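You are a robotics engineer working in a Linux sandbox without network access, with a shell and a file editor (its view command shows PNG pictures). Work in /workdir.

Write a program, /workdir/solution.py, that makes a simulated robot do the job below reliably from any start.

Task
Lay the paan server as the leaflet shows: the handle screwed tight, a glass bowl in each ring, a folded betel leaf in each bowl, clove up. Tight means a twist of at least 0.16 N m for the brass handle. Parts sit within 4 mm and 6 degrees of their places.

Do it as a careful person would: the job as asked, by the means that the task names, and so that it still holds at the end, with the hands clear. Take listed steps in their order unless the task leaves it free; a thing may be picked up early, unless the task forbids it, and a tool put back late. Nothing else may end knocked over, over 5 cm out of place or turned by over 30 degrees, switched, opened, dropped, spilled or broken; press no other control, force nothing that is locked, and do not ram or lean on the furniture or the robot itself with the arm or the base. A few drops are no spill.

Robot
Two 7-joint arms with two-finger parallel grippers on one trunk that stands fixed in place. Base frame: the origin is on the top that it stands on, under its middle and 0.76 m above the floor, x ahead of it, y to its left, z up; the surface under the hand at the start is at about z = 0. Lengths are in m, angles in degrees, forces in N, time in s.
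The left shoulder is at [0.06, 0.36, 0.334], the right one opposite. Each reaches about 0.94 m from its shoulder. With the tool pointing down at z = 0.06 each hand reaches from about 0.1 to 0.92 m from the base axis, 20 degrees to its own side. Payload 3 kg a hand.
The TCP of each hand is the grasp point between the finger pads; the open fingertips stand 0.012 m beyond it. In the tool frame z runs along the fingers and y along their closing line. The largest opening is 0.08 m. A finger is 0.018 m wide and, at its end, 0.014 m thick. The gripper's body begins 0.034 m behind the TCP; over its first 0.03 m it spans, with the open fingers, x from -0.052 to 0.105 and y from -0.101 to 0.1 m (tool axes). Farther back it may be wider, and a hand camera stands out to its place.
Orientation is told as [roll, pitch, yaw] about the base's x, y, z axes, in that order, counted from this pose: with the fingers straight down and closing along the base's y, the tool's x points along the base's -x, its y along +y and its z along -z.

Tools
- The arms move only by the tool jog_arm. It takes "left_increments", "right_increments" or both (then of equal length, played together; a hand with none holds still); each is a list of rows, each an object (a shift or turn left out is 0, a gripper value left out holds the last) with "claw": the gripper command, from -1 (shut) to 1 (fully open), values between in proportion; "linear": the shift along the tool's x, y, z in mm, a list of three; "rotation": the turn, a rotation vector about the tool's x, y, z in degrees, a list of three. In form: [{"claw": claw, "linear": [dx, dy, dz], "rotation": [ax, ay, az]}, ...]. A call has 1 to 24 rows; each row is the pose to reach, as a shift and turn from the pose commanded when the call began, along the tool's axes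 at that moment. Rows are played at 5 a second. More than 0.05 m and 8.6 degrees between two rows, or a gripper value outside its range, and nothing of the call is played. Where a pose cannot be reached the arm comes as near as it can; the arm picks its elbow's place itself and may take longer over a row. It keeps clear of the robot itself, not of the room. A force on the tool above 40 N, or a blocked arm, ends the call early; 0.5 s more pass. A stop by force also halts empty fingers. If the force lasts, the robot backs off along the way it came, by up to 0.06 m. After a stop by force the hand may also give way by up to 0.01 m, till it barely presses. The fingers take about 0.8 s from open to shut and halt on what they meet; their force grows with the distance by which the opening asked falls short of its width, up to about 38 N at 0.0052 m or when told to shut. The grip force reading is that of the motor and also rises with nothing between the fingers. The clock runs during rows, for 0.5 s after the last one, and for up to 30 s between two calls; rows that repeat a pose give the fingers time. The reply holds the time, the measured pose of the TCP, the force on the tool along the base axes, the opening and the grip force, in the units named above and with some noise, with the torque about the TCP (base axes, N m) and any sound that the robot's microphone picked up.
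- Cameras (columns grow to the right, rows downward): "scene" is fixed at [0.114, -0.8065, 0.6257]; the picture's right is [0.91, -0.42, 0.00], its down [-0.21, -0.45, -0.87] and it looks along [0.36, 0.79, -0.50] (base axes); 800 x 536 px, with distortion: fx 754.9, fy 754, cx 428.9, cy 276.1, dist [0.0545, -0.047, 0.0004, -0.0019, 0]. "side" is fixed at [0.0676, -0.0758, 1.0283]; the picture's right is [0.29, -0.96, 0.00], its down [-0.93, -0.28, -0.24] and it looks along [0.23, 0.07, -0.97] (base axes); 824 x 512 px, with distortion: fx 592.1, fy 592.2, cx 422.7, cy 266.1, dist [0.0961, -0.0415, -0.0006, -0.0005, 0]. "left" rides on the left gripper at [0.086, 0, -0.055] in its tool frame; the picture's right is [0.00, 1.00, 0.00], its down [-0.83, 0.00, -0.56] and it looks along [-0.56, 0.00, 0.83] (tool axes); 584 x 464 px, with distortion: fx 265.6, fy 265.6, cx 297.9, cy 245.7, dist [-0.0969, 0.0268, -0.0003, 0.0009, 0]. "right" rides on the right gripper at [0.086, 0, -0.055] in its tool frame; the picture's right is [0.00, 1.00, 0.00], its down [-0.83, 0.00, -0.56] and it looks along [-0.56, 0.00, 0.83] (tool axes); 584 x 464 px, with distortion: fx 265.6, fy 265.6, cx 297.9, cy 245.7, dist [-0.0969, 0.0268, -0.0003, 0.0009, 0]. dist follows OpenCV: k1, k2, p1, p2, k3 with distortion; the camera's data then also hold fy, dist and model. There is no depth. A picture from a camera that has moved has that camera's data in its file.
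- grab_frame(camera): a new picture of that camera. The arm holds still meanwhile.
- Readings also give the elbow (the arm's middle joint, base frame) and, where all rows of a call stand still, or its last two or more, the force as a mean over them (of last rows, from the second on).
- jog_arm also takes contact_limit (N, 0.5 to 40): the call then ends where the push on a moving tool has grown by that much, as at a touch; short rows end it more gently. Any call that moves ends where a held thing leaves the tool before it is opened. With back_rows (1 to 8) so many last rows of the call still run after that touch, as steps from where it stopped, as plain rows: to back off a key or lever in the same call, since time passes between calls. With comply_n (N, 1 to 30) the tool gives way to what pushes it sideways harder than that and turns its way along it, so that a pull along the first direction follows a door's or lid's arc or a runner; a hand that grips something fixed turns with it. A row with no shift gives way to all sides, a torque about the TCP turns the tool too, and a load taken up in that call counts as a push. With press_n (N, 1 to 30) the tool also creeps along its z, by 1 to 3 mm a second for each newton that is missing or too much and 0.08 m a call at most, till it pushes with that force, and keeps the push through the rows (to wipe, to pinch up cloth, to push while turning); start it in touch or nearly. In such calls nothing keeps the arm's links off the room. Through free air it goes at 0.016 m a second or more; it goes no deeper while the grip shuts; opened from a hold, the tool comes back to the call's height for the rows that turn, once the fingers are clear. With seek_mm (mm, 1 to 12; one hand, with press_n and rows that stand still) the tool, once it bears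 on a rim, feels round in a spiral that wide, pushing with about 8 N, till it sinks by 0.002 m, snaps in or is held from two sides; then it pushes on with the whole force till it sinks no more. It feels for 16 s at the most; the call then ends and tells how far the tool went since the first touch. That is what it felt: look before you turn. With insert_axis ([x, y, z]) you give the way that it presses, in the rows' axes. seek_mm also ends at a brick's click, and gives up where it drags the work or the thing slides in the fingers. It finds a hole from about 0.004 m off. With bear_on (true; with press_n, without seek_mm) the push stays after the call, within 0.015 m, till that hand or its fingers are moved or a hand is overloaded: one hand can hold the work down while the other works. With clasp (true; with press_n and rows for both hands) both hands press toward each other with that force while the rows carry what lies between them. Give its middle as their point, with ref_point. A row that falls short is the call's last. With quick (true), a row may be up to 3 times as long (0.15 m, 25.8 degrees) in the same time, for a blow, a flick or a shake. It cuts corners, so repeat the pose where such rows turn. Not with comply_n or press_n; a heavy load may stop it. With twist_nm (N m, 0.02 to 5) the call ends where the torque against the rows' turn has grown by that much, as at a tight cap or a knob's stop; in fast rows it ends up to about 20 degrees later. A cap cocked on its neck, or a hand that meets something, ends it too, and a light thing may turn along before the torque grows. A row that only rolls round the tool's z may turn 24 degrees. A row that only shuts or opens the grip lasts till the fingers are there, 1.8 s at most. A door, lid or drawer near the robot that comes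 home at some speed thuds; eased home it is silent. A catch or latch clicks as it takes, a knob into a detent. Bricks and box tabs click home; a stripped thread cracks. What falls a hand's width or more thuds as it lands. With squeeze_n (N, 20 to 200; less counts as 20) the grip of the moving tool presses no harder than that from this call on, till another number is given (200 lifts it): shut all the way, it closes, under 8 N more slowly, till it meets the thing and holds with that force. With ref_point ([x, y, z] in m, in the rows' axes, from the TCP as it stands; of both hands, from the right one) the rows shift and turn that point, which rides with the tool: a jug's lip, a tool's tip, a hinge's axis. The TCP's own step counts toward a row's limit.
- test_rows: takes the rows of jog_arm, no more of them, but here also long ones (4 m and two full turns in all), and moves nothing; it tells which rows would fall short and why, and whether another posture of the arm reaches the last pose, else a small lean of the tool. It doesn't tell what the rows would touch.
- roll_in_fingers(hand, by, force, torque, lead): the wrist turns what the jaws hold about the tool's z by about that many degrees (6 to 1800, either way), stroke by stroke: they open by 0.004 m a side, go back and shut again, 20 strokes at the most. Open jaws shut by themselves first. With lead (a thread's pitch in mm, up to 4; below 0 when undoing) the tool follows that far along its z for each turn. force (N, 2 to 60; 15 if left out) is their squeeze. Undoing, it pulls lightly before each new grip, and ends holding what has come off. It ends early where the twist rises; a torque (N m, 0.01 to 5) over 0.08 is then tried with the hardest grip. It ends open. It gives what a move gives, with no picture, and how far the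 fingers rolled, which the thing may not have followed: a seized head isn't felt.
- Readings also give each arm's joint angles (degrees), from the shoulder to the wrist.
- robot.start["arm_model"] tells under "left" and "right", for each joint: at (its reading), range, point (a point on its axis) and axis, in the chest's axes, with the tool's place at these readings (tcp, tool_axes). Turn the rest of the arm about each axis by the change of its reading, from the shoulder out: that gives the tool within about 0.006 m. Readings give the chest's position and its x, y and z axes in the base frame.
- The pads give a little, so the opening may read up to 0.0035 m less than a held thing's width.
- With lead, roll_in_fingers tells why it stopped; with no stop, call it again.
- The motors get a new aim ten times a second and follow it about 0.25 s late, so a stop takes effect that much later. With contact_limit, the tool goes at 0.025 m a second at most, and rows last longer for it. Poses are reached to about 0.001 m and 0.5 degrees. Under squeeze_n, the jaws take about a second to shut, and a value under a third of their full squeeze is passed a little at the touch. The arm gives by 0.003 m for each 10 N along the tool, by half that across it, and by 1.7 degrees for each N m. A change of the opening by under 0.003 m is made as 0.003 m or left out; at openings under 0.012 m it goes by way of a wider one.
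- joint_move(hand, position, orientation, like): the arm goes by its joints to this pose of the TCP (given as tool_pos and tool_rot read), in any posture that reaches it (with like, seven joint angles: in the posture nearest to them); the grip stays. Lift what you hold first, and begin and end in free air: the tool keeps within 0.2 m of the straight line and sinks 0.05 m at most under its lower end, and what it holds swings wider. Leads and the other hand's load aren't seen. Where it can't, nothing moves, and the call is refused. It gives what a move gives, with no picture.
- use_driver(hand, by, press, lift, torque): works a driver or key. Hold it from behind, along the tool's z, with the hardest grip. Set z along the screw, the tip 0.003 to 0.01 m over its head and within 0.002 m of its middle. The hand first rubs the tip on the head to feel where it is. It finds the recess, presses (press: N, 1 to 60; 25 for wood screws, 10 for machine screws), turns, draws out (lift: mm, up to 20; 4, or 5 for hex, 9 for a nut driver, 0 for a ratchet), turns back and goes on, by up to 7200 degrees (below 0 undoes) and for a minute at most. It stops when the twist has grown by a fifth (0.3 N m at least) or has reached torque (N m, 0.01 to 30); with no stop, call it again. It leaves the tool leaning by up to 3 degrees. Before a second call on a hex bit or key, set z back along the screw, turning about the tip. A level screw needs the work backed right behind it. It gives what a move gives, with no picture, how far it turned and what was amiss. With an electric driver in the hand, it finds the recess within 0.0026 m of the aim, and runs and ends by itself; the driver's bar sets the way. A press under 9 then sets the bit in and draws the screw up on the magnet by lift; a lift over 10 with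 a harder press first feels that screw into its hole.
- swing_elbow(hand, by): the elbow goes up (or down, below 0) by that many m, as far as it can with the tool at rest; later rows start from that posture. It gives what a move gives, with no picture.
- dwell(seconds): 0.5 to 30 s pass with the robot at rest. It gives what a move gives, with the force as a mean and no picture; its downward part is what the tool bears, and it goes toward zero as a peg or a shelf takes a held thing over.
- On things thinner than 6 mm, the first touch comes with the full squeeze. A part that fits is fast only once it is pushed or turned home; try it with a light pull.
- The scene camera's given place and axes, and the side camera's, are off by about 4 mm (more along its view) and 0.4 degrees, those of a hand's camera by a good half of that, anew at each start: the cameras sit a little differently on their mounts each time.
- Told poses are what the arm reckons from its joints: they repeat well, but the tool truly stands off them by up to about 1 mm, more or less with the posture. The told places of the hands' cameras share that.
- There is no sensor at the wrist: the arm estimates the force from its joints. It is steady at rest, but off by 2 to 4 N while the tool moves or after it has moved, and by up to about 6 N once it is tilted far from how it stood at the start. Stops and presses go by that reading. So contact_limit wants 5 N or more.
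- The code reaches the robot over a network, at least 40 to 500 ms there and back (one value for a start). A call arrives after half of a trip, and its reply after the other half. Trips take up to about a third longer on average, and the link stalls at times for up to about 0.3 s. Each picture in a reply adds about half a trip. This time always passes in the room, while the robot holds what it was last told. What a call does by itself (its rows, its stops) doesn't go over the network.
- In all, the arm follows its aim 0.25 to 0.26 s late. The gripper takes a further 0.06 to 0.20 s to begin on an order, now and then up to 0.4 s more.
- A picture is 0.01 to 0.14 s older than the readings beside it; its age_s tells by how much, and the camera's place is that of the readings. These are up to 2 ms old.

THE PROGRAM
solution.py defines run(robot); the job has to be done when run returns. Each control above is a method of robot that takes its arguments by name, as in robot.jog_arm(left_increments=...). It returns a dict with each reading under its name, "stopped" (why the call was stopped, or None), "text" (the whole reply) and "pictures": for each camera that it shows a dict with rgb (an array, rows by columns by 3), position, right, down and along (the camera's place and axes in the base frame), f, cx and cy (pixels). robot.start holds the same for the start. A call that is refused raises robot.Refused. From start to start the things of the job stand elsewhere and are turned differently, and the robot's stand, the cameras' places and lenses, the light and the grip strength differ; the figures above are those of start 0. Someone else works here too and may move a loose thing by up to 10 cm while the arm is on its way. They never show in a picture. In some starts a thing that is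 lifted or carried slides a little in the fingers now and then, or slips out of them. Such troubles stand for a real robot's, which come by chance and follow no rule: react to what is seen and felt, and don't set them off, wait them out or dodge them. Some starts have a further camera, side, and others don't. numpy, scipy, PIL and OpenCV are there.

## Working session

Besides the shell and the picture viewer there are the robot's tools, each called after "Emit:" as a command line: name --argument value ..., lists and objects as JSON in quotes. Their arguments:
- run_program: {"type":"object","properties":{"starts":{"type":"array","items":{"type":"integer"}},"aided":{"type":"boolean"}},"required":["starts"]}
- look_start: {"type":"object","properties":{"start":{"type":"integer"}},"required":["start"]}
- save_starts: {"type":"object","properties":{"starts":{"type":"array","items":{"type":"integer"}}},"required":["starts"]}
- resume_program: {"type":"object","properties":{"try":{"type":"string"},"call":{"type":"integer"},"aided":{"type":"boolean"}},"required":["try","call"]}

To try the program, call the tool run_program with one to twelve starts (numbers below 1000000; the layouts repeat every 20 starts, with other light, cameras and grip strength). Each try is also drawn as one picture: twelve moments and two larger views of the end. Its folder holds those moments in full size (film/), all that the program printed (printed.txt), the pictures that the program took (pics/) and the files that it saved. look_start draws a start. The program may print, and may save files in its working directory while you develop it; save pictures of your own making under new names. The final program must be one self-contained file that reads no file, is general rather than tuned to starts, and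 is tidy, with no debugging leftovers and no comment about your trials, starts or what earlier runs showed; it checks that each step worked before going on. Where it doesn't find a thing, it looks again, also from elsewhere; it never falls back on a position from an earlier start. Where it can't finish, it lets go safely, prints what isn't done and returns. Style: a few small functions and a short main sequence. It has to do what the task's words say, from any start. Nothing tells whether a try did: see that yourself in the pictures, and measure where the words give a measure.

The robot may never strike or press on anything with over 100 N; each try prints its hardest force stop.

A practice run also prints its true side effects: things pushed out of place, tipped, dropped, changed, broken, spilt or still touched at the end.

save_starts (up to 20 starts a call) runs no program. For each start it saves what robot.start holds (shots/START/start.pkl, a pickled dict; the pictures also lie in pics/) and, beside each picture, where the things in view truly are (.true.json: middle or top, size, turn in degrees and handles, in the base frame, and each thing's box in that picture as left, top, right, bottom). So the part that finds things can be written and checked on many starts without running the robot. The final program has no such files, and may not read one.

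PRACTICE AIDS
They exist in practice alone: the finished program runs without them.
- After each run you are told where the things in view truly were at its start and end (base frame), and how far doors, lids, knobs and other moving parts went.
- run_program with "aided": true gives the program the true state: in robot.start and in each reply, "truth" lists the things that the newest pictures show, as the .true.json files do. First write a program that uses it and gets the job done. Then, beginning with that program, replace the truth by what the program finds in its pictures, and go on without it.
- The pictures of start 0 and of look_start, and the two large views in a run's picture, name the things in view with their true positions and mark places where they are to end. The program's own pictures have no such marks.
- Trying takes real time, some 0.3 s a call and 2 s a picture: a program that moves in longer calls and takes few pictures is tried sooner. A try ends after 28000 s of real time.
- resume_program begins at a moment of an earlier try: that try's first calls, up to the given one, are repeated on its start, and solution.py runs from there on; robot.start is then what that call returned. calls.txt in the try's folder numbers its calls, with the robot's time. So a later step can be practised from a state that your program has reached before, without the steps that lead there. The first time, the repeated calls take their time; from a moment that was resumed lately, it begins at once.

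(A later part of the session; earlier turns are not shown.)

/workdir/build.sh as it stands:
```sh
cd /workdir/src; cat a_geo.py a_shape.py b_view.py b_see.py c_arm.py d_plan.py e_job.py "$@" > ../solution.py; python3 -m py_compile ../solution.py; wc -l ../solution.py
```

```bash
cd /workdir && cat src/e_job.py
```

```text
# ---------------------------------------------------------------- looking and carrying

class Worker:
    """Both arms at the table; one works while the other rests."""

    def __init__(self, robot):
        self.arms = [Arm(robot, "left"), Arm(robot, "right")]
        self.table, self.arm, self.load = Table(self.arms), None, None
        self.views, self.surveys, self.tight = [], 0, False
        self.tried, self.blocked = [], []  # where parts were gone for, and tool poses that failed

    def use(self, arm):
        """Make way for this arm; with None, both go to rest."""
        for other in sorted(self.arms, key=lambda one: -one.side * one.pose[1, 3]):
            if other is not arm and not close(other.pose, other.rest, 0.02, 10):
                self.arm = other
                self.travel(other.rest)
                other.straighten()
        self.arm = arm

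    def way_to(self, goal, *onward, tries=3):
        """The corners of a clear way that the arm can follow, also onward from its end; else None."""
        routes = self.table.routes(self.arm, self.arm.pose, goal, self.load, self.load and self.load.grip)
        return next((way for way in itertools.islice(routes, tries) if self.arm.reaches(*way, *onward)), None)

    def travel(self, goal, opening=None, way=None):
        """Go over or round everything known, and come down on guard."""
        way = way or self.way_to(goal, tries=10)
        if not way:
            raise Setback(f"there is no clear way for the {self.arm.hand} hand")
        if way[:-1]:
            self.arm.move(*way[:-1], step=0.02 if self.load else 0.04, opening=opening)
        if not close(self.arm.pose, goal, 0.0005 if self.load else 0.003, 1):
            self.arm.move(goal, step=0.005, opening=opening, contact_limit=15)

    def look_from(self, point, yaw, pitches, distance):
        """A picture of a point with the hand turned by about that yaw; None if there is no room for it."""
        posts = self.table.posts()
        options = [(aimed(point, distance + back, yaw + more, pitch), 0.1 * rank + abs(more) / 50 + 10 * back)
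                   for rank, pitch in enumerate(pitches) for more in (0, 25, -25) for back in (0, 0.05)]
        costs = [extra + self.table.cost(self.arm, [pose], 0.08, posts) for pose, extra in options]
        for pose in [options[index][0] for index in np.argsort(costs)[:6] if costs[index] < np.inf]:
            if way := self.way_to(pose):
                self.travel(pose, 0.08, way)
                return self.arm.look()
        return None

    def look_at(self, point, sides, count, pitches=(20, 28, 10, 0, -10), distance=0.25):
        """So many pictures of a point, with the hand turned by about so many degrees from the arm's line."""
        yaws = bearing(point - self.arm.shoulder) + np.multiply(sides, self.arm.side)
        looks = (self.look_from(point, yaw, pitches, distance) for yaw in yaws)
        views = list(itertools.islice(filter(None, looks), count))
        if not views:
            raise Setback(f"the {self.arm.hand} hand finds no place to look from")
        return views

    def look_closely(self, pose):
        """Pictures of a low part from two sides, by the hand that gets there more easily."""
        point = pose[:3, 3] + [0, 0, 0.015]
        self.use(min(self.arms, key=lambda arm: arm.strain(tool(point, bearing(point - arm.shoulder)))
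                     - 0.3 * (arm is self.arm)))
        return self.look_at(point, (40, -50, -115, 90), 2, distance=0.22)

    def survey(self):
        """Look over the whole table, each time from other places."""
        self.views, shift = [], turn(137 * self.surveys) @ [0.03, 0, 0] * (self.surveys > 0)
        self.surveys += 1
        for arm in self.arms:
            arm.rise(SURVEY_HEIGHT)
        for arm in sorted(self.arms, key=lambda one: one is not self.arm):
            self.use(arm)
            for x, y in ((0.37, 0.22), (0.44, 0.08)):
                self.travel(tool([x, 0.03 + y * arm.side, SURVEY_HEIGHT] + shift, 0, 34), 0.08)
                self.views.append(arm.look())
            if not arm.calibrated:
                self.calibrate(self.views[-2:])
        self.table.read(self.views)

    def calibrate(self, views):
        """Fit the camera's true place on its hand to pictures of the server from several sides."""
        self.table.find_server(views)
        views = views + self.look_at(carried(self.table.server, [0, 0, 0.025]), (70, 0, -70), 3,
                                     (10, 20, 0, 30, -10))
        found = fit(views, SERVER, self.table.server, (30, 30, 1, 0.2, 0.2, 30), calibrate=True)
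        self.arm.calibrated = found.match > 0.55
        if not self.arm.calibrated:
            self.arm.mount = np.eye(4)
            raise Setback("the pictures of the server do not agree")

    def locate(self, part, views, slack, least=0.6):
        found = fit(views, part.kind.shape, part.pose, slack)
        if found.match < least:
            raise Setback(f"the {part.kind.name} is not where it was expected")
        part.pose = found.pose

    def check_server(self, views):
        sure = len(views) > 1
        found = fit(views, SERVER, self.table.server, (30, 30, 0, 0, 0, 30 * sure))
        if found.match < 0.15 or not close(found.pose, self.table.server, 0.004 if sure else 0.007, 2):
            raise Setback("the server has moved")
        if sure and found.match > 0.45:
            self.table.server = found.pose

    def free_spots(self, part):
        """Flat places that other parts have left and that have room for this one, the nearest first."""
        needed = 0.005 + max(radius for _, radius, _ in part.kind.posts)
        spots = [frame(pose[:3, 3]) for pose in self.tried
                 if tilt(pose) < 3 and self.table.room(pose[None, :3, 3], self.table.posts()) > needed]
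        return sorted(spots, key=lambda spot: apart(spot, part.pose))

    def choose(self, part, places):
        """Settle on an arm, a grip and the first place that suits. Gives the grip and the part's end pose."""
        for place in places:
            plans = [plan._replace(cost=plan.cost + 0.4 * (arm is not self.arm))
                     for arm in self.arms for plan in self.table.plans(arm, part, place, self.blocked)]
            for (_, arm, pick, put, _), way in self.table.easiest(plans, part):
                self.use(arm)
                if self.way_to(raised(pick, HOVER), pick, *way, put):
                    grip = inverse(part.pose) @ pick
                    return grip, put @ inverse(grip)
        self.blocked.clear()
        raise NoGrip(f"neither hand can get the {part.kind.name} to its place")

    def grasp(self, part, grip, views, slack):
        """Look again from just above the part, go down round it and close the fingers."""
        arm, kind = self.arm, part.kind
        self.travel(raised(part.pose @ grip, HOVER), kind.openings[0])
        view = arm.look()
        self.blocked.append(part.pose @ grip)
        if not close(fit([view], kind.shape, part.pose, slack).pose, part.pose, 0.008, 15):
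            raise Setback(f"the {kind.name} has moved")
        self.locate(part, views + [view], slack, 0.4)
        self.locate(part, [view], np.minimum(slack, 0.5), 0.45)
        arm.move(raised(part.pose @ grip, 0.03), step=0.01)
        if not arm.feel(part.pose @ grip, 0.0025):
            raise Setback(f"the fingers met something beside the {kind.name}")
        self.blocked.pop()
        arm.take(kind.openings[1])

    def pick_up(self, part, grip, views, slack):
        self.grasp(part, grip, views, slack)
        self.load, part.grip, part.first_grip = part, grip, grip
        self.arm.move(raised(self.arm.pose, min(LIFT, part.lift)), step=0.006)
        self.check_load()

    def check_load(self):
        """See how the part now sits in the fingers. Gives the picture."""
        part, view = self.load, self.arm.look()
        lifted_leaf = part.kind.shape is LEAF and part.lift >= LIFT
        if self.arm.opening < SHUT or lifted_leaf and not shows_leaf(view, view.tool @ inverse(part.grip), part.pose):
            self.load = None
            raise Setback(f"the {part.kind.name} is not in the fingers")
        if part.kind.play:
            found = find_held(view.without(self.table.server) if part.kind is HANDLES else view,
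                              part.kind.shape, part.first_grip, part.kind.play)
            if found.match > 0.65:
                part.grip = inverse(found.pose) @ view.tool
        return view

    def bring(self, place):
        """Carry the load to over a place, making up for any slip in the fingers."""
        above = raised(place, self.load.lift)
        for _ in range(3):
            self.travel(above @ self.load.grip)
            view = self.check_load()
            if close(view.tool, above @ self.load.grip, 0.004, 5):
                break
        if apart(place, self.table.server) < PLATE_RADIUS:
            self.check_server([view])
        self.travel(above @ self.load.grip)

    def let_go(self):
        part, self.load = self.load, None
        part.pose = self.arm.pose @ inverse(part.grip)
        self.arm.grip(part.kind.openings[2])

    def take_back(self):
        self.arm.rise(self.arm.pose[2, 3] + 0.015)
        self.check_load()
        self.bring(self.load.pose)

    def back_off(self):
        """Put anything still held back where it came from, else down where it is, and raise the hand."""
        if self.load:
            succeeds(self.take_back)
        if self.load:
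            self.arm.feel(raised(self.arm.pose, (self.load.pose @ self.load.grip - self.arm.pose)[2, 3]))
            self.let_go()
        if self.arm:
            self.arm.rise(SURVEY_HEIGHT)


# ---------------------------------------------------------------- the steps

def set_handle_on_stud(worker, handle):
    table = worker.table
    grip, place = worker.choose(handle, [raised(table.server, THREAD_TOP)])
    arm = worker.arm
    worker.pick_up(handle, grip, worker.views, (5, 5, 3, 2, 2, 0))
    worker.bring(place)
    if not arm.feel(raised(place @ handle.grip, -0.004), 0.008):
        arm.call("jog_arm", seek_mm=5, press_n=8, insert_axis=(-arm.pose[2, :3]).tolist(), **arm.rows([arm.pose] * 3))
    if (arm.pose @ inverse(handle.grip))[2, 3] > THREAD_TOP + 0.004:
        raise Setback("the handle does not go onto its stud")
    if tilt(handle.pose) < 20:
        table.fixtures.append((*handle.pose[:3, 3], 0.004, 0.011))  # the peg that it stood on
    worker.let_go()


def twist(arm, by, torque):
    """Turn the handle; True once it resists with that torque."""
    reply = arm.call("roll_in_fingers", hand=arm.hand, by=by, force=20, torque=torque, lead=THREAD_PITCH_MM)
    return "torque" in str(reply["stopped"])


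def screw_on_handle(worker):
    table = worker.table
    if not table.all(HANDLES):
        raise Setback("the handle is not in sight")
    handle = table.all(HANDLES)[0]
    if apart(handle.pose, table.server) > 0.006 or tilt(handle.pose) > 20:
        worker.tight = False
        set_handle_on_stud(worker, handle)
    if worker.tight:
        return
    arm = worker.arm
    yaw = bearing(table.server[:3, 3] - arm.shoulder) - 45 * arm.side
    square = tool(carried(table.server, [0, 0, min(handle.pose[2, 3], THREAD_TOP) + KNOB_MIDDLE]), yaw)
    worker.travel(raised(square, HOVER), 0.05)
    worker.locate(handle, [arm.look().without(table.server)], (1, 1, 3, 1, 1, 0), 0.45)
    if not arm.feel(square):
        raise Setback("the fingers do not get round the handle")
    if not any(twist(arm, 1800, 0.18) for _ in range(4)):
        raise Setback("the handle does not come tight")
    twist(arm, 30, 0.3)
    arm.move(raised(square, HOVER), opening=0.05)
    handle.pose, view = raised(table.server, HANDLE_SEAT), arm.look()
    worker.locate(handle, [view.without(table.server)], (0.5, 0.5, 4, 0, 0, 0), 0.45)
    if handle.pose[2, 3] > HANDLE_SEAT + 0.003:
        raise Setback("the handle is not screwed down")
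    worker.tight = True
    worker.check_server([view])


def move_bowl(worker, bowl, places, views):
    """Take a bowl by its wall and set it down in one of the places."""
    grip, place = worker.choose(bowl, places)
    arm = worker.arm
    worker.pick_up(bowl, grip, views, (5, 5, 3, 3, 3, 0) if tilt(bowl.pose) > 3 else (5, 5, 3, 0.7, 0.7, 0))
    worker.bring(place)
    if not arm.feel(raised(place @ bowl.grip, -0.008), 0.015):
        raise Setback("the bowl does not go down into its place")
    worker.let_go()
    arm.move(raised(arm.pose, HOVER), step=0.01)
    bowl.pose = place
    worker.locate(bowl, [arm.look()], (3, 3, 0.5, 0, 0, 0), 0.3)


def seat_bowl(worker, bowl, seats):
    """Put a bowl into an empty ring; where no hand can take it straight there, by way of a free spot."""
    try:
        move_bowl(worker, bowl, seats, worker.views)
    except NoGrip:
        move_bowl(worker, bowl, worker.free_spots(bowl), worker.views)
        move_bowl(worker, bowl, seats, worker.look_closely(bowl.pose))


def leaf_place(table, seat):
    """Where a leaf belongs: as near the middle of its bowl as of its ring."""
    shift = (table.at(BOWLS, seat).pose - seat)[:3, 3] * [0.5, 0.5, 0]
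    return frame(shift) @ seat @ LEAF_PLACE


def inspect_leaf(worker, leaf):
    """Find out from nearby how a leaf lies. Gives the pictures."""
    views, server = worker.look_closely(leaf.pose), worker.table.server
    found = fit_leaf(views, server, carried(leaf.pose, [0, 0, LEAF_WAIST]))
    if found.match < 0.8:
        found = best_of([found, *find_leaves(views, server, leaf.pose[:2, 3], 0.04)])
    if tilt(found.pose) > 50:
        middle = carried(found.pose, [0, 0, LEAF_WAIST])
        views += worker.look_at(middle, (-150, -70, 10, 80), 4, (0, -10, 10))
        found = fit(views, LEAF, found.pose, LYING)
    if found.match < 0.6:
        raise Setback("a leaf is not where it was expected")
    leaf.pose = with_clove(views, found.pose)
    return views


def move_leaf(worker, leaf, places, views):
    """Take a leaf and set it down in one of the places."""
    grip, place = worker.choose(leaf, places)
    arm = worker.arm
    worker.pick_up(leaf, grip, views, (5, 5, 4, 8, 8, 8) if tilt(leaf.pose) > 1 else (5, 5, 0, 0, 0, 8))
    worker.bring(place)
    if not arm.feel(place @ leaf.grip):
        raise Setback("the leaf does not go down into its place")
    worker.let_go()
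    leaf.pose = flat_leaf(leaf.pose, worker.table.server)
    arm.move(raised(arm.pose, HOVER), step=0.01)


def right_leaf(worker, leaf, views):
    """Take a leaf by its sides and lay it clove up on a free spot."""
    leaf.kind, leaf.lift = AWKWARD_LEAVES, AWKWARD_LEAVES.lift
    spots = [spot @ frame(axes=turn(yaw)) for spot in worker.free_spots(leaf) for yaw in (0, 60)]
    move_leaf(worker, leaf, spots, views)
    leaf.kind, leaf.lift = LEAVES, LEAVES.lift


def lay_leaf(worker, leaf, seats):
    """Carry a leaf by its clove into an empty bowl; one whose clove is out of reach is righted first."""
    for _ in range(4):
        views = inspect_leaf(worker, leaf)
        try:
            return move_leaf(worker, leaf, [leaf_place(worker.table, seat) for seat in seats], views)
        except NoGrip:
            right_leaf(worker, leaf, views)
    raise Setback("a leaf does not come to lie clove up")


def fill(worker, kind, put, within):
    """Put a part of that kind into each ring that has none: the far rings first, troublesome parts last."""
    table = worker.table
    for _ in range(3):
        seats = ring_seats(table.server)
        placed = [table.at(kind, seat, within) for seat in seats]
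        loose = [part for part in table.all(kind) if part not in placed]
        if all(placed):
            return
        if not loose:
            raise Setback(f"a {kind.name} is not in sight")
        part = min(loose, key=lambda one: (sum(apart(one.pose, pose) < 0.02 for pose in worker.tried) // 2,
                                           apart(one.pose, table.server) > PLATE_RADIUS + 0.04, one.pose[0, 3]))
        worker.tried.append(part.pose)
        empty = [seat for seat in seats if table.at(kind, seat, RIM_RADIUS) in (None, part)]
        put(worker, part, sorted(empty, key=lambda seat: (apart(seat, part.pose) > RIM_RADIUS,
                                                          -abs(seat[1, 3] - part.pose[1, 3]))))


def seat_bowls(worker):
    """Fill the rings, then measure each bowl and seat it anew if it is off."""
    table = worker.table
    fill(worker, BOWLS, seat_bowl, 0.008)
    for _ in range(4):
        worker.views = worker.look_at(carried(table.server, [0, 0, 0.05]), (60, -60, 0), 2)
        worker.check_server(worker.views)
        for bowl in table.all(BOWLS):
            worker.locate(bowl, worker.views, (5, 5, 1, 0, 0, 0), 0.4)
        off = [seat for seat in ring_seats(table.server) if not table.at(BOWLS, seat, 0.003)]
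        if not off:
            return
        seat_bowl(worker, min(table.all(BOWLS), key=lambda bowl: apart(bowl.pose, off[0])), off[:1])
    raise Setback("a bowl does not sit in its ring")


def check_leaf(worker, seat):
    """Measure the leaf in a bowl, and straighten it if it is off."""
    leaf = worker.table.at(LEAVES, seat)
    for _ in range(4):
        views = inspect_leaf(worker, leaf)
        worker.check_server(views)
        place = leaf_place(worker.table, min(ring_seats(worker.table.server), key=lambda one: apart(one, seat)))
        if any(close(leaf.pose, place @ frame(axes=turn(yaw)), 0.0025, 4) for yaw in LEAVES.turns):
            return
        leaf.lift = 0.005
        move_leaf(worker, leaf, [place], views)
    raise Setback("a leaf does not stay in its place")


def lay_leaves(worker):
    fill(worker, LEAVES, lay_leaf, 0.02)
    for seat in ring_seats(worker.table.server):
        check_leaf(worker, seat)


STEPS = {"the handle screwed tight": screw_on_handle,
         "a bowl in each ring": seat_bowls,
         "a leaf in each bowl": lay_leaves}


def lay_server(worker, left):
    """Look at the table and go through the steps; each one skips what it finds done."""
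    worker.survey()
    left[:] = STEPS
    for name, step in STEPS.items():
        step(worker)
        left.remove(name)


def run(robot):
    worker, left = Worker(robot), list(STEPS)
    for _ in range(10):
        if succeeds(lay_server, worker, left):
            break
        succeeds(worker.back_off)
    succeeds(worker.use, None)
    print("Not done: " + ", ".join(left) if left else "The server is laid.")
```

```bash
cd /workdir && ls && ls tries 2>/dev/null | tail -20; cat lg.sh; cat off.py; cat src/dev.py; sh build.sh dev.py
```

```text
__pycache__
build.sh
cal.pkl
cu.py
data.py
dent.py
dent2.py
e1.py
e2.py
e3.py
e4.py
e5.py
e6.py
e7.py
e8.py
ed.py
ex1.py
ex2.py
ex3.py
ex4.py
ex5.py
ex6.py
lg.sh
lib0.py
mont.py
off.py
pics
runs
shots
shp.py
shp2.py
sol_031.py
solution.py
src
src_033
src_v1
start0
summ.py
summ.txt
t1.py
t10.py
t11.py
t12.py
t13.py
t14.py
t15.py
t16.py
t17.py
t18.py
t19.py
t2.py
t20.py
t21.py
t22.py
t23.py
t24.py
t25.py
t26.py
t27.py
t28.py
t3.py
t4.py
t5.py
t6.py
t7.py
t8.py
t9.py
v
# compact log: lg.sh run [maxlines]
grep -v "seat_bowls\|check_server\|pick_up\|grasp . 1\|fingers rolled\|stops so far" runs/$1/log.txt | sed 's/stopped in row/row/; s/ hand would fall short//; s/; \(another\|no clear\) posture.*//' | cut -c1-${3:-170} | head -${2:-70}
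# offline harness
import sys,types,os
from data import *
from mont import mont
for _f in ('a_geo','a_shape','b_view','b_see'):
    if os.path.exists(f'src/{_f}.py'): exec(compile(open(f'src/{_f}.py').read(),f'src/{_f}.py','exec'),globals())
_arms={}
class FakeArm:
    def __init__(s,hand): s.mount=np.eye(4); s.hand=hand
def mk(v):
    a=_arms.setdefault((v['run'],v['hand']),FakeArm(v['hand']))
    r,p,y=v['rot']; a.pose=tool(v['pos'],y,p,r); a.opening=v['opening']
    P=pic(v); w=View(P,a); w.v=v; w.bgr=P['rgb'][:,:,::-1].copy(); return w
def tr(v,name): return [t for t in v['truth'] if t['name']==name]
SERV,BOWLN,LEAFN,HANDN='paan server','glass serving bowl','folded betel leaf','brass handle'
def draw(w,shape,pose,im=None,col=(255,0,255),z=1):
    im=cv2.resize(w.bgr,None,fx=z,fy=z,interpolation=cv2.INTER_CUBIC) if im is None else im
    for p in outline(w,shape,pose)[1]: cv2.circle(im,tuple(np.rint((p+.5)*z-.5).astype(int)),1 if z>2 else 0,col,-1)
    return im
def crop(w,im,P,half,z=1,size=320):
    c=(w.project(P)+.5)*z-.5;h=half*w.scale(np.asarray(P))*z
    M=np.array([[2*h/size,0,c[0]-h],[0,2*h/size,c[1]-h]])
    return cv2.warpAffine(im,M,(size,size),flags=cv2.INTER_LINEAR|cv2.WARP_INVERSE_MAP)
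def loadcal():
    if os.path.exists('cal.pkl'):
        for k,m in pickle.load(open('cal.pkl','rb')).items(): _arms.setdefault(k,FakeArm(k[1])).mount=m
np.set_printoptions(precision=2,suppress=True,linewidth=200)
SH=None
def fits(run): return pickle.load(open(run+'/fits.pkl','rb'))
def at(run,n):
    v=[v for v in views(run) if v['call']<=n][-1]; w=mk(v)
    m=[f['mount'] for f in fits(run) if f['hand']==v['hand']]
    if m: w.arm.mount=m[-1]
    return w
SHAPES=(SERVER,HANDLE,BOWL,LEAF)
def showfit(run,n,z=1):
    w=at(run,n);f=max([f for f in fits(run) if f['n']==n],key=lambda f:f['match']);sh=SHAPES[f['shape']]
    im=cv2.resize(w.bgr,None,fx=z,fy=z,interpolation=cv2.INTER_CUBIC)
    pts,px,out,ok=(rim_edges if sh is BOWL else edges)(w,sh,f['pose'],0.0003)
    for p,o in zip(w.project(carried(f['pose'],pts)),ok): cv2.circle(im,tuple(np.rint((p+.5)*z-.5).astype(int)),1,(255,255,0) if o else (255,0,255),-1)
    cv2.putText(im,'%s %d m%.2f'%(run[5:],n,f['match']),(3,14),0,0.5,(0,255,255));return im
for _f in ('c_arm','d_plan'): exec(compile(open(f'src/{_f}.py').read(),f'src/{_f}.py','exec'),globals())
class _R:
    start=pickle.load(open('shots/0/start.pkl','rb')); Refused=Exception
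ARMS=[Arm(_R,'left'),Arm(_R,'right')]
def table(run,n):
    vs=[v for v in views(run) if v['call']<=n and v['stack'][-2]=='survey'][-4:]
    T=Table(ARMS); W=[at(run,v['call']) for v in vs]; T.read(W); T.W=W; return T


# ---- dev only
import pickle as _pk, time as _time
_LOG=[]
import builtins as _b
def print(*a):
    with open('log.txt','a') as f: _b.print(*a,file=f)
    if not str(a[0]).startswith(' '): _b.print(*a)
    if a[0]=='Setback:':
        _SB.append(str(a[1]))
        if _SB.count(str(a[1]))>3: raise SystemExit('dev: same setback again')
_SB=[]
class _Spy:
    def __init__(s,r): s.r=r; s.start=r.start; s.Refused=r.Refused; s.n=0; s.last=dict(r.start); s.truth=r.start.get('truth'); s.t0=_time.time()
    def __getattr__(s,name):
        f=getattr(s.r,name)
        def g(**kw):
            s.n+=1
            if s.n>1100: raise SystemExit('dev call budget')
            r=f(**kw)
            if name=='grab_frame':
                import traceback
                h=kw['camera']; s.truth=r.get('truth')
                _LOG.append(dict(hand=h,call=s.n,clock=s.last['clock'],truth=r.get('truth'),pos=s.last.get(h+'_tool_pos'),rot=s.last.get(h+'_tool_rot'),opening=s.last.get(h+'_grip_width'),
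                    tag=getattr(_Spy,'tag',None),stack=[x.name for x in traceback.extract_stack()[-7:-1]],cam={k:v for k,v in r['pictures'][h].items() if k!='rgb'}))
                _pk.dump(_LOG,open('views.pkl','wb'))
            elif name=='test_rows':
                if 'short' in r['text']: print('   test:',r['text'][:230])
            else:
                prev=s.last; s.last=r
                extra=[l for l in r['text'].split('\n') if not l.startswith(('left_','right_','chest','clock','strokes','left joints','right joints')) and 'changed by as much' not in l]
                if r.get('stopped') and name=='jog_arm':
                    extra=[]
                    h='left' if 'left_increments' in kw else 'right'; print('   stop',s.n,str(r['stopped'])[:50],'rows',len(kw[h+'_increments']),'from',prev[h+'_tool_pos'],prev[h+'_force'],'to',r[h+'_tool_pos'],r[h+'_force'],r[h+'_grip_width'],r[h+'_grasp_force'])
                if extra: print('   call',s.n,'t',r['clock'],str(extra)[:230])
            return r
        return g
_fit=fit
_FITS=[]
def _err(shape,P,truth):
    nm={id(LEAF):'folded betel leaf',id(BOWL):'glass serving bowl',id(HANDLE):'brass handle',id(SERVER):'paan server'}[id(shape)]
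    off={id(LEAF):[0.004,0,0.0125],id(BOWL):[0,0,0.027],id(HANDLE):[0,0,0.0625],id(SERVER):[0,0,0.016]}[id(shape)]
    c=[(np.linalg.norm(d:=carried(Q:=P@frame(axes=turn(k)),off)-t['centre']),d,Q,t) for t in truth or [] if t['name']==nm for k in(0,120,240)]
    o='%s %s t%.1f'%(nm.split()[-1],np.round(P[:3,3]*1000).astype(int),tilt(P))
    if c:
        _,d,Q,t=min(c,key=lambda x:x[0]+(abs(wrap(bearing(x[2][:,0])-x[3]['yaw']))/3000 if shape is LEAF else 0))
        o+=' err %s T%s'%(np.round(d*1000,1),t['tilt'])+(' y%.1f'%wrap(bearing(Q[:,0])-t['yaw']) if shape is LEAF else '')
    return o
def fit(views,shape,guess,slack,*a,**k):
    import sys
    f=_fit(views,shape,guess,slack,*a,**k)
    fr=sys._getframe(1);n=fr.f_code.co_name
    if n=='locate': n=fr.f_back.f_code.co_name
    if n not in('find_held','fit_leaf','near'): _note(n,views,shape,guess,slack,f)
    return f
_held=find_held
def find_held(view,shape,grip,slack):
    f=_held(view,shape,grip,slack); _note('held',[view],shape,view.tool@inverse(grip),slack,f); return f
def _note(n,views,shape,guess,slack,f):
    if not n.startswith('<'):
        print(' fit',_SPY.n,n,views[-1].arm.hand[0],len(views),'m%.2f'%f.match,_err(shape,f.pose,_SPY.truth))
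        _FITS.append(dict(n=_SPY.n,who=n,shape=[id(x) for x in(SERVER,HANDLE,BOWL,LEAF)].index(id(shape)),guess=guess,slack=slack,pose=f.pose,match=f.match,mount=views[-1].arm.mount,hand=views[-1].arm.hand,nv=len(views)))
        _pk.dump(_FITS,open('fits.pkl','wb'))
_sc=with_clove
def with_clove(views,leaf):
    r=_sc(views,leaf); print(' clove',_SPY.n,tilt(r)<90,'yaw %.1f'%(bearing(r[:,0])%120),_err(LEAF,r,_SPY.truth),'f%.2f'%max(abs(facing(v,leaf)) for v in views)); return r
_sl=shows_leaf
def shows_leaf(view,leaf,before):
    m=np.zeros_like(view.free);view.paint(m,carried(leaf,LEAF.pieces[0]),1);view.paint(m,carried(before,LEAF.pieces[0]),0);m*=view.free
    print(' green',_SPY.n,m.sum(),'%.2f'%((m*(view.green>0.3)).sum()/max(m.sum(),1)),_err(LEAF,leaf,_SPY.truth)); return _sl(view,leaf,before)
_read=Table.read
def _r(s,views):
    t=_time.process_time();_read(s,views);print(' survey',_SPY.n,'%.1fs'%(_time.process_time()-t),'stand %.3f'%s.stand,'cups',len(s.cups),[(p.kind.name[0],*np.round(p.pose[:3,3]*1000).astype(int).tolist(),round(tilt(p.pose))) for p in s.parts])
Table.read=_r
_grip=Arm.grip
def _g(s,o,*a,**k):
    r=_grip(s,o,*a,**k);print(' grip',_SPY.n,s.hand[0],o,'->',s.opening,s.squeeze,np.round(s.pose[:3,3],4),_SPY.last[s.hand+'_tool_rot'],_SPY.last[s.hand+'_force']);return r
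Arm.grip=_g
_take=Arm.call
def _t(s,name,**k):
    r=_take(s,name,**k)
    if name=='dwell' and s.squeeze<15: print(' dwelt',_SPY.n,s.opening,s.squeeze)
    return r
Arm.call=_t
_run=run
def run(robot):
    global _SPY
    _SPY=_Spy(robot); np.set_printoptions(suppress=True); _run(_SPY); print('END calls',_SPY.n,'pics',len(_LOG),'clock',_SPY.last['clock'],'real',round(_time.time()-_SPY.t0))
1439 ../solution.py
```

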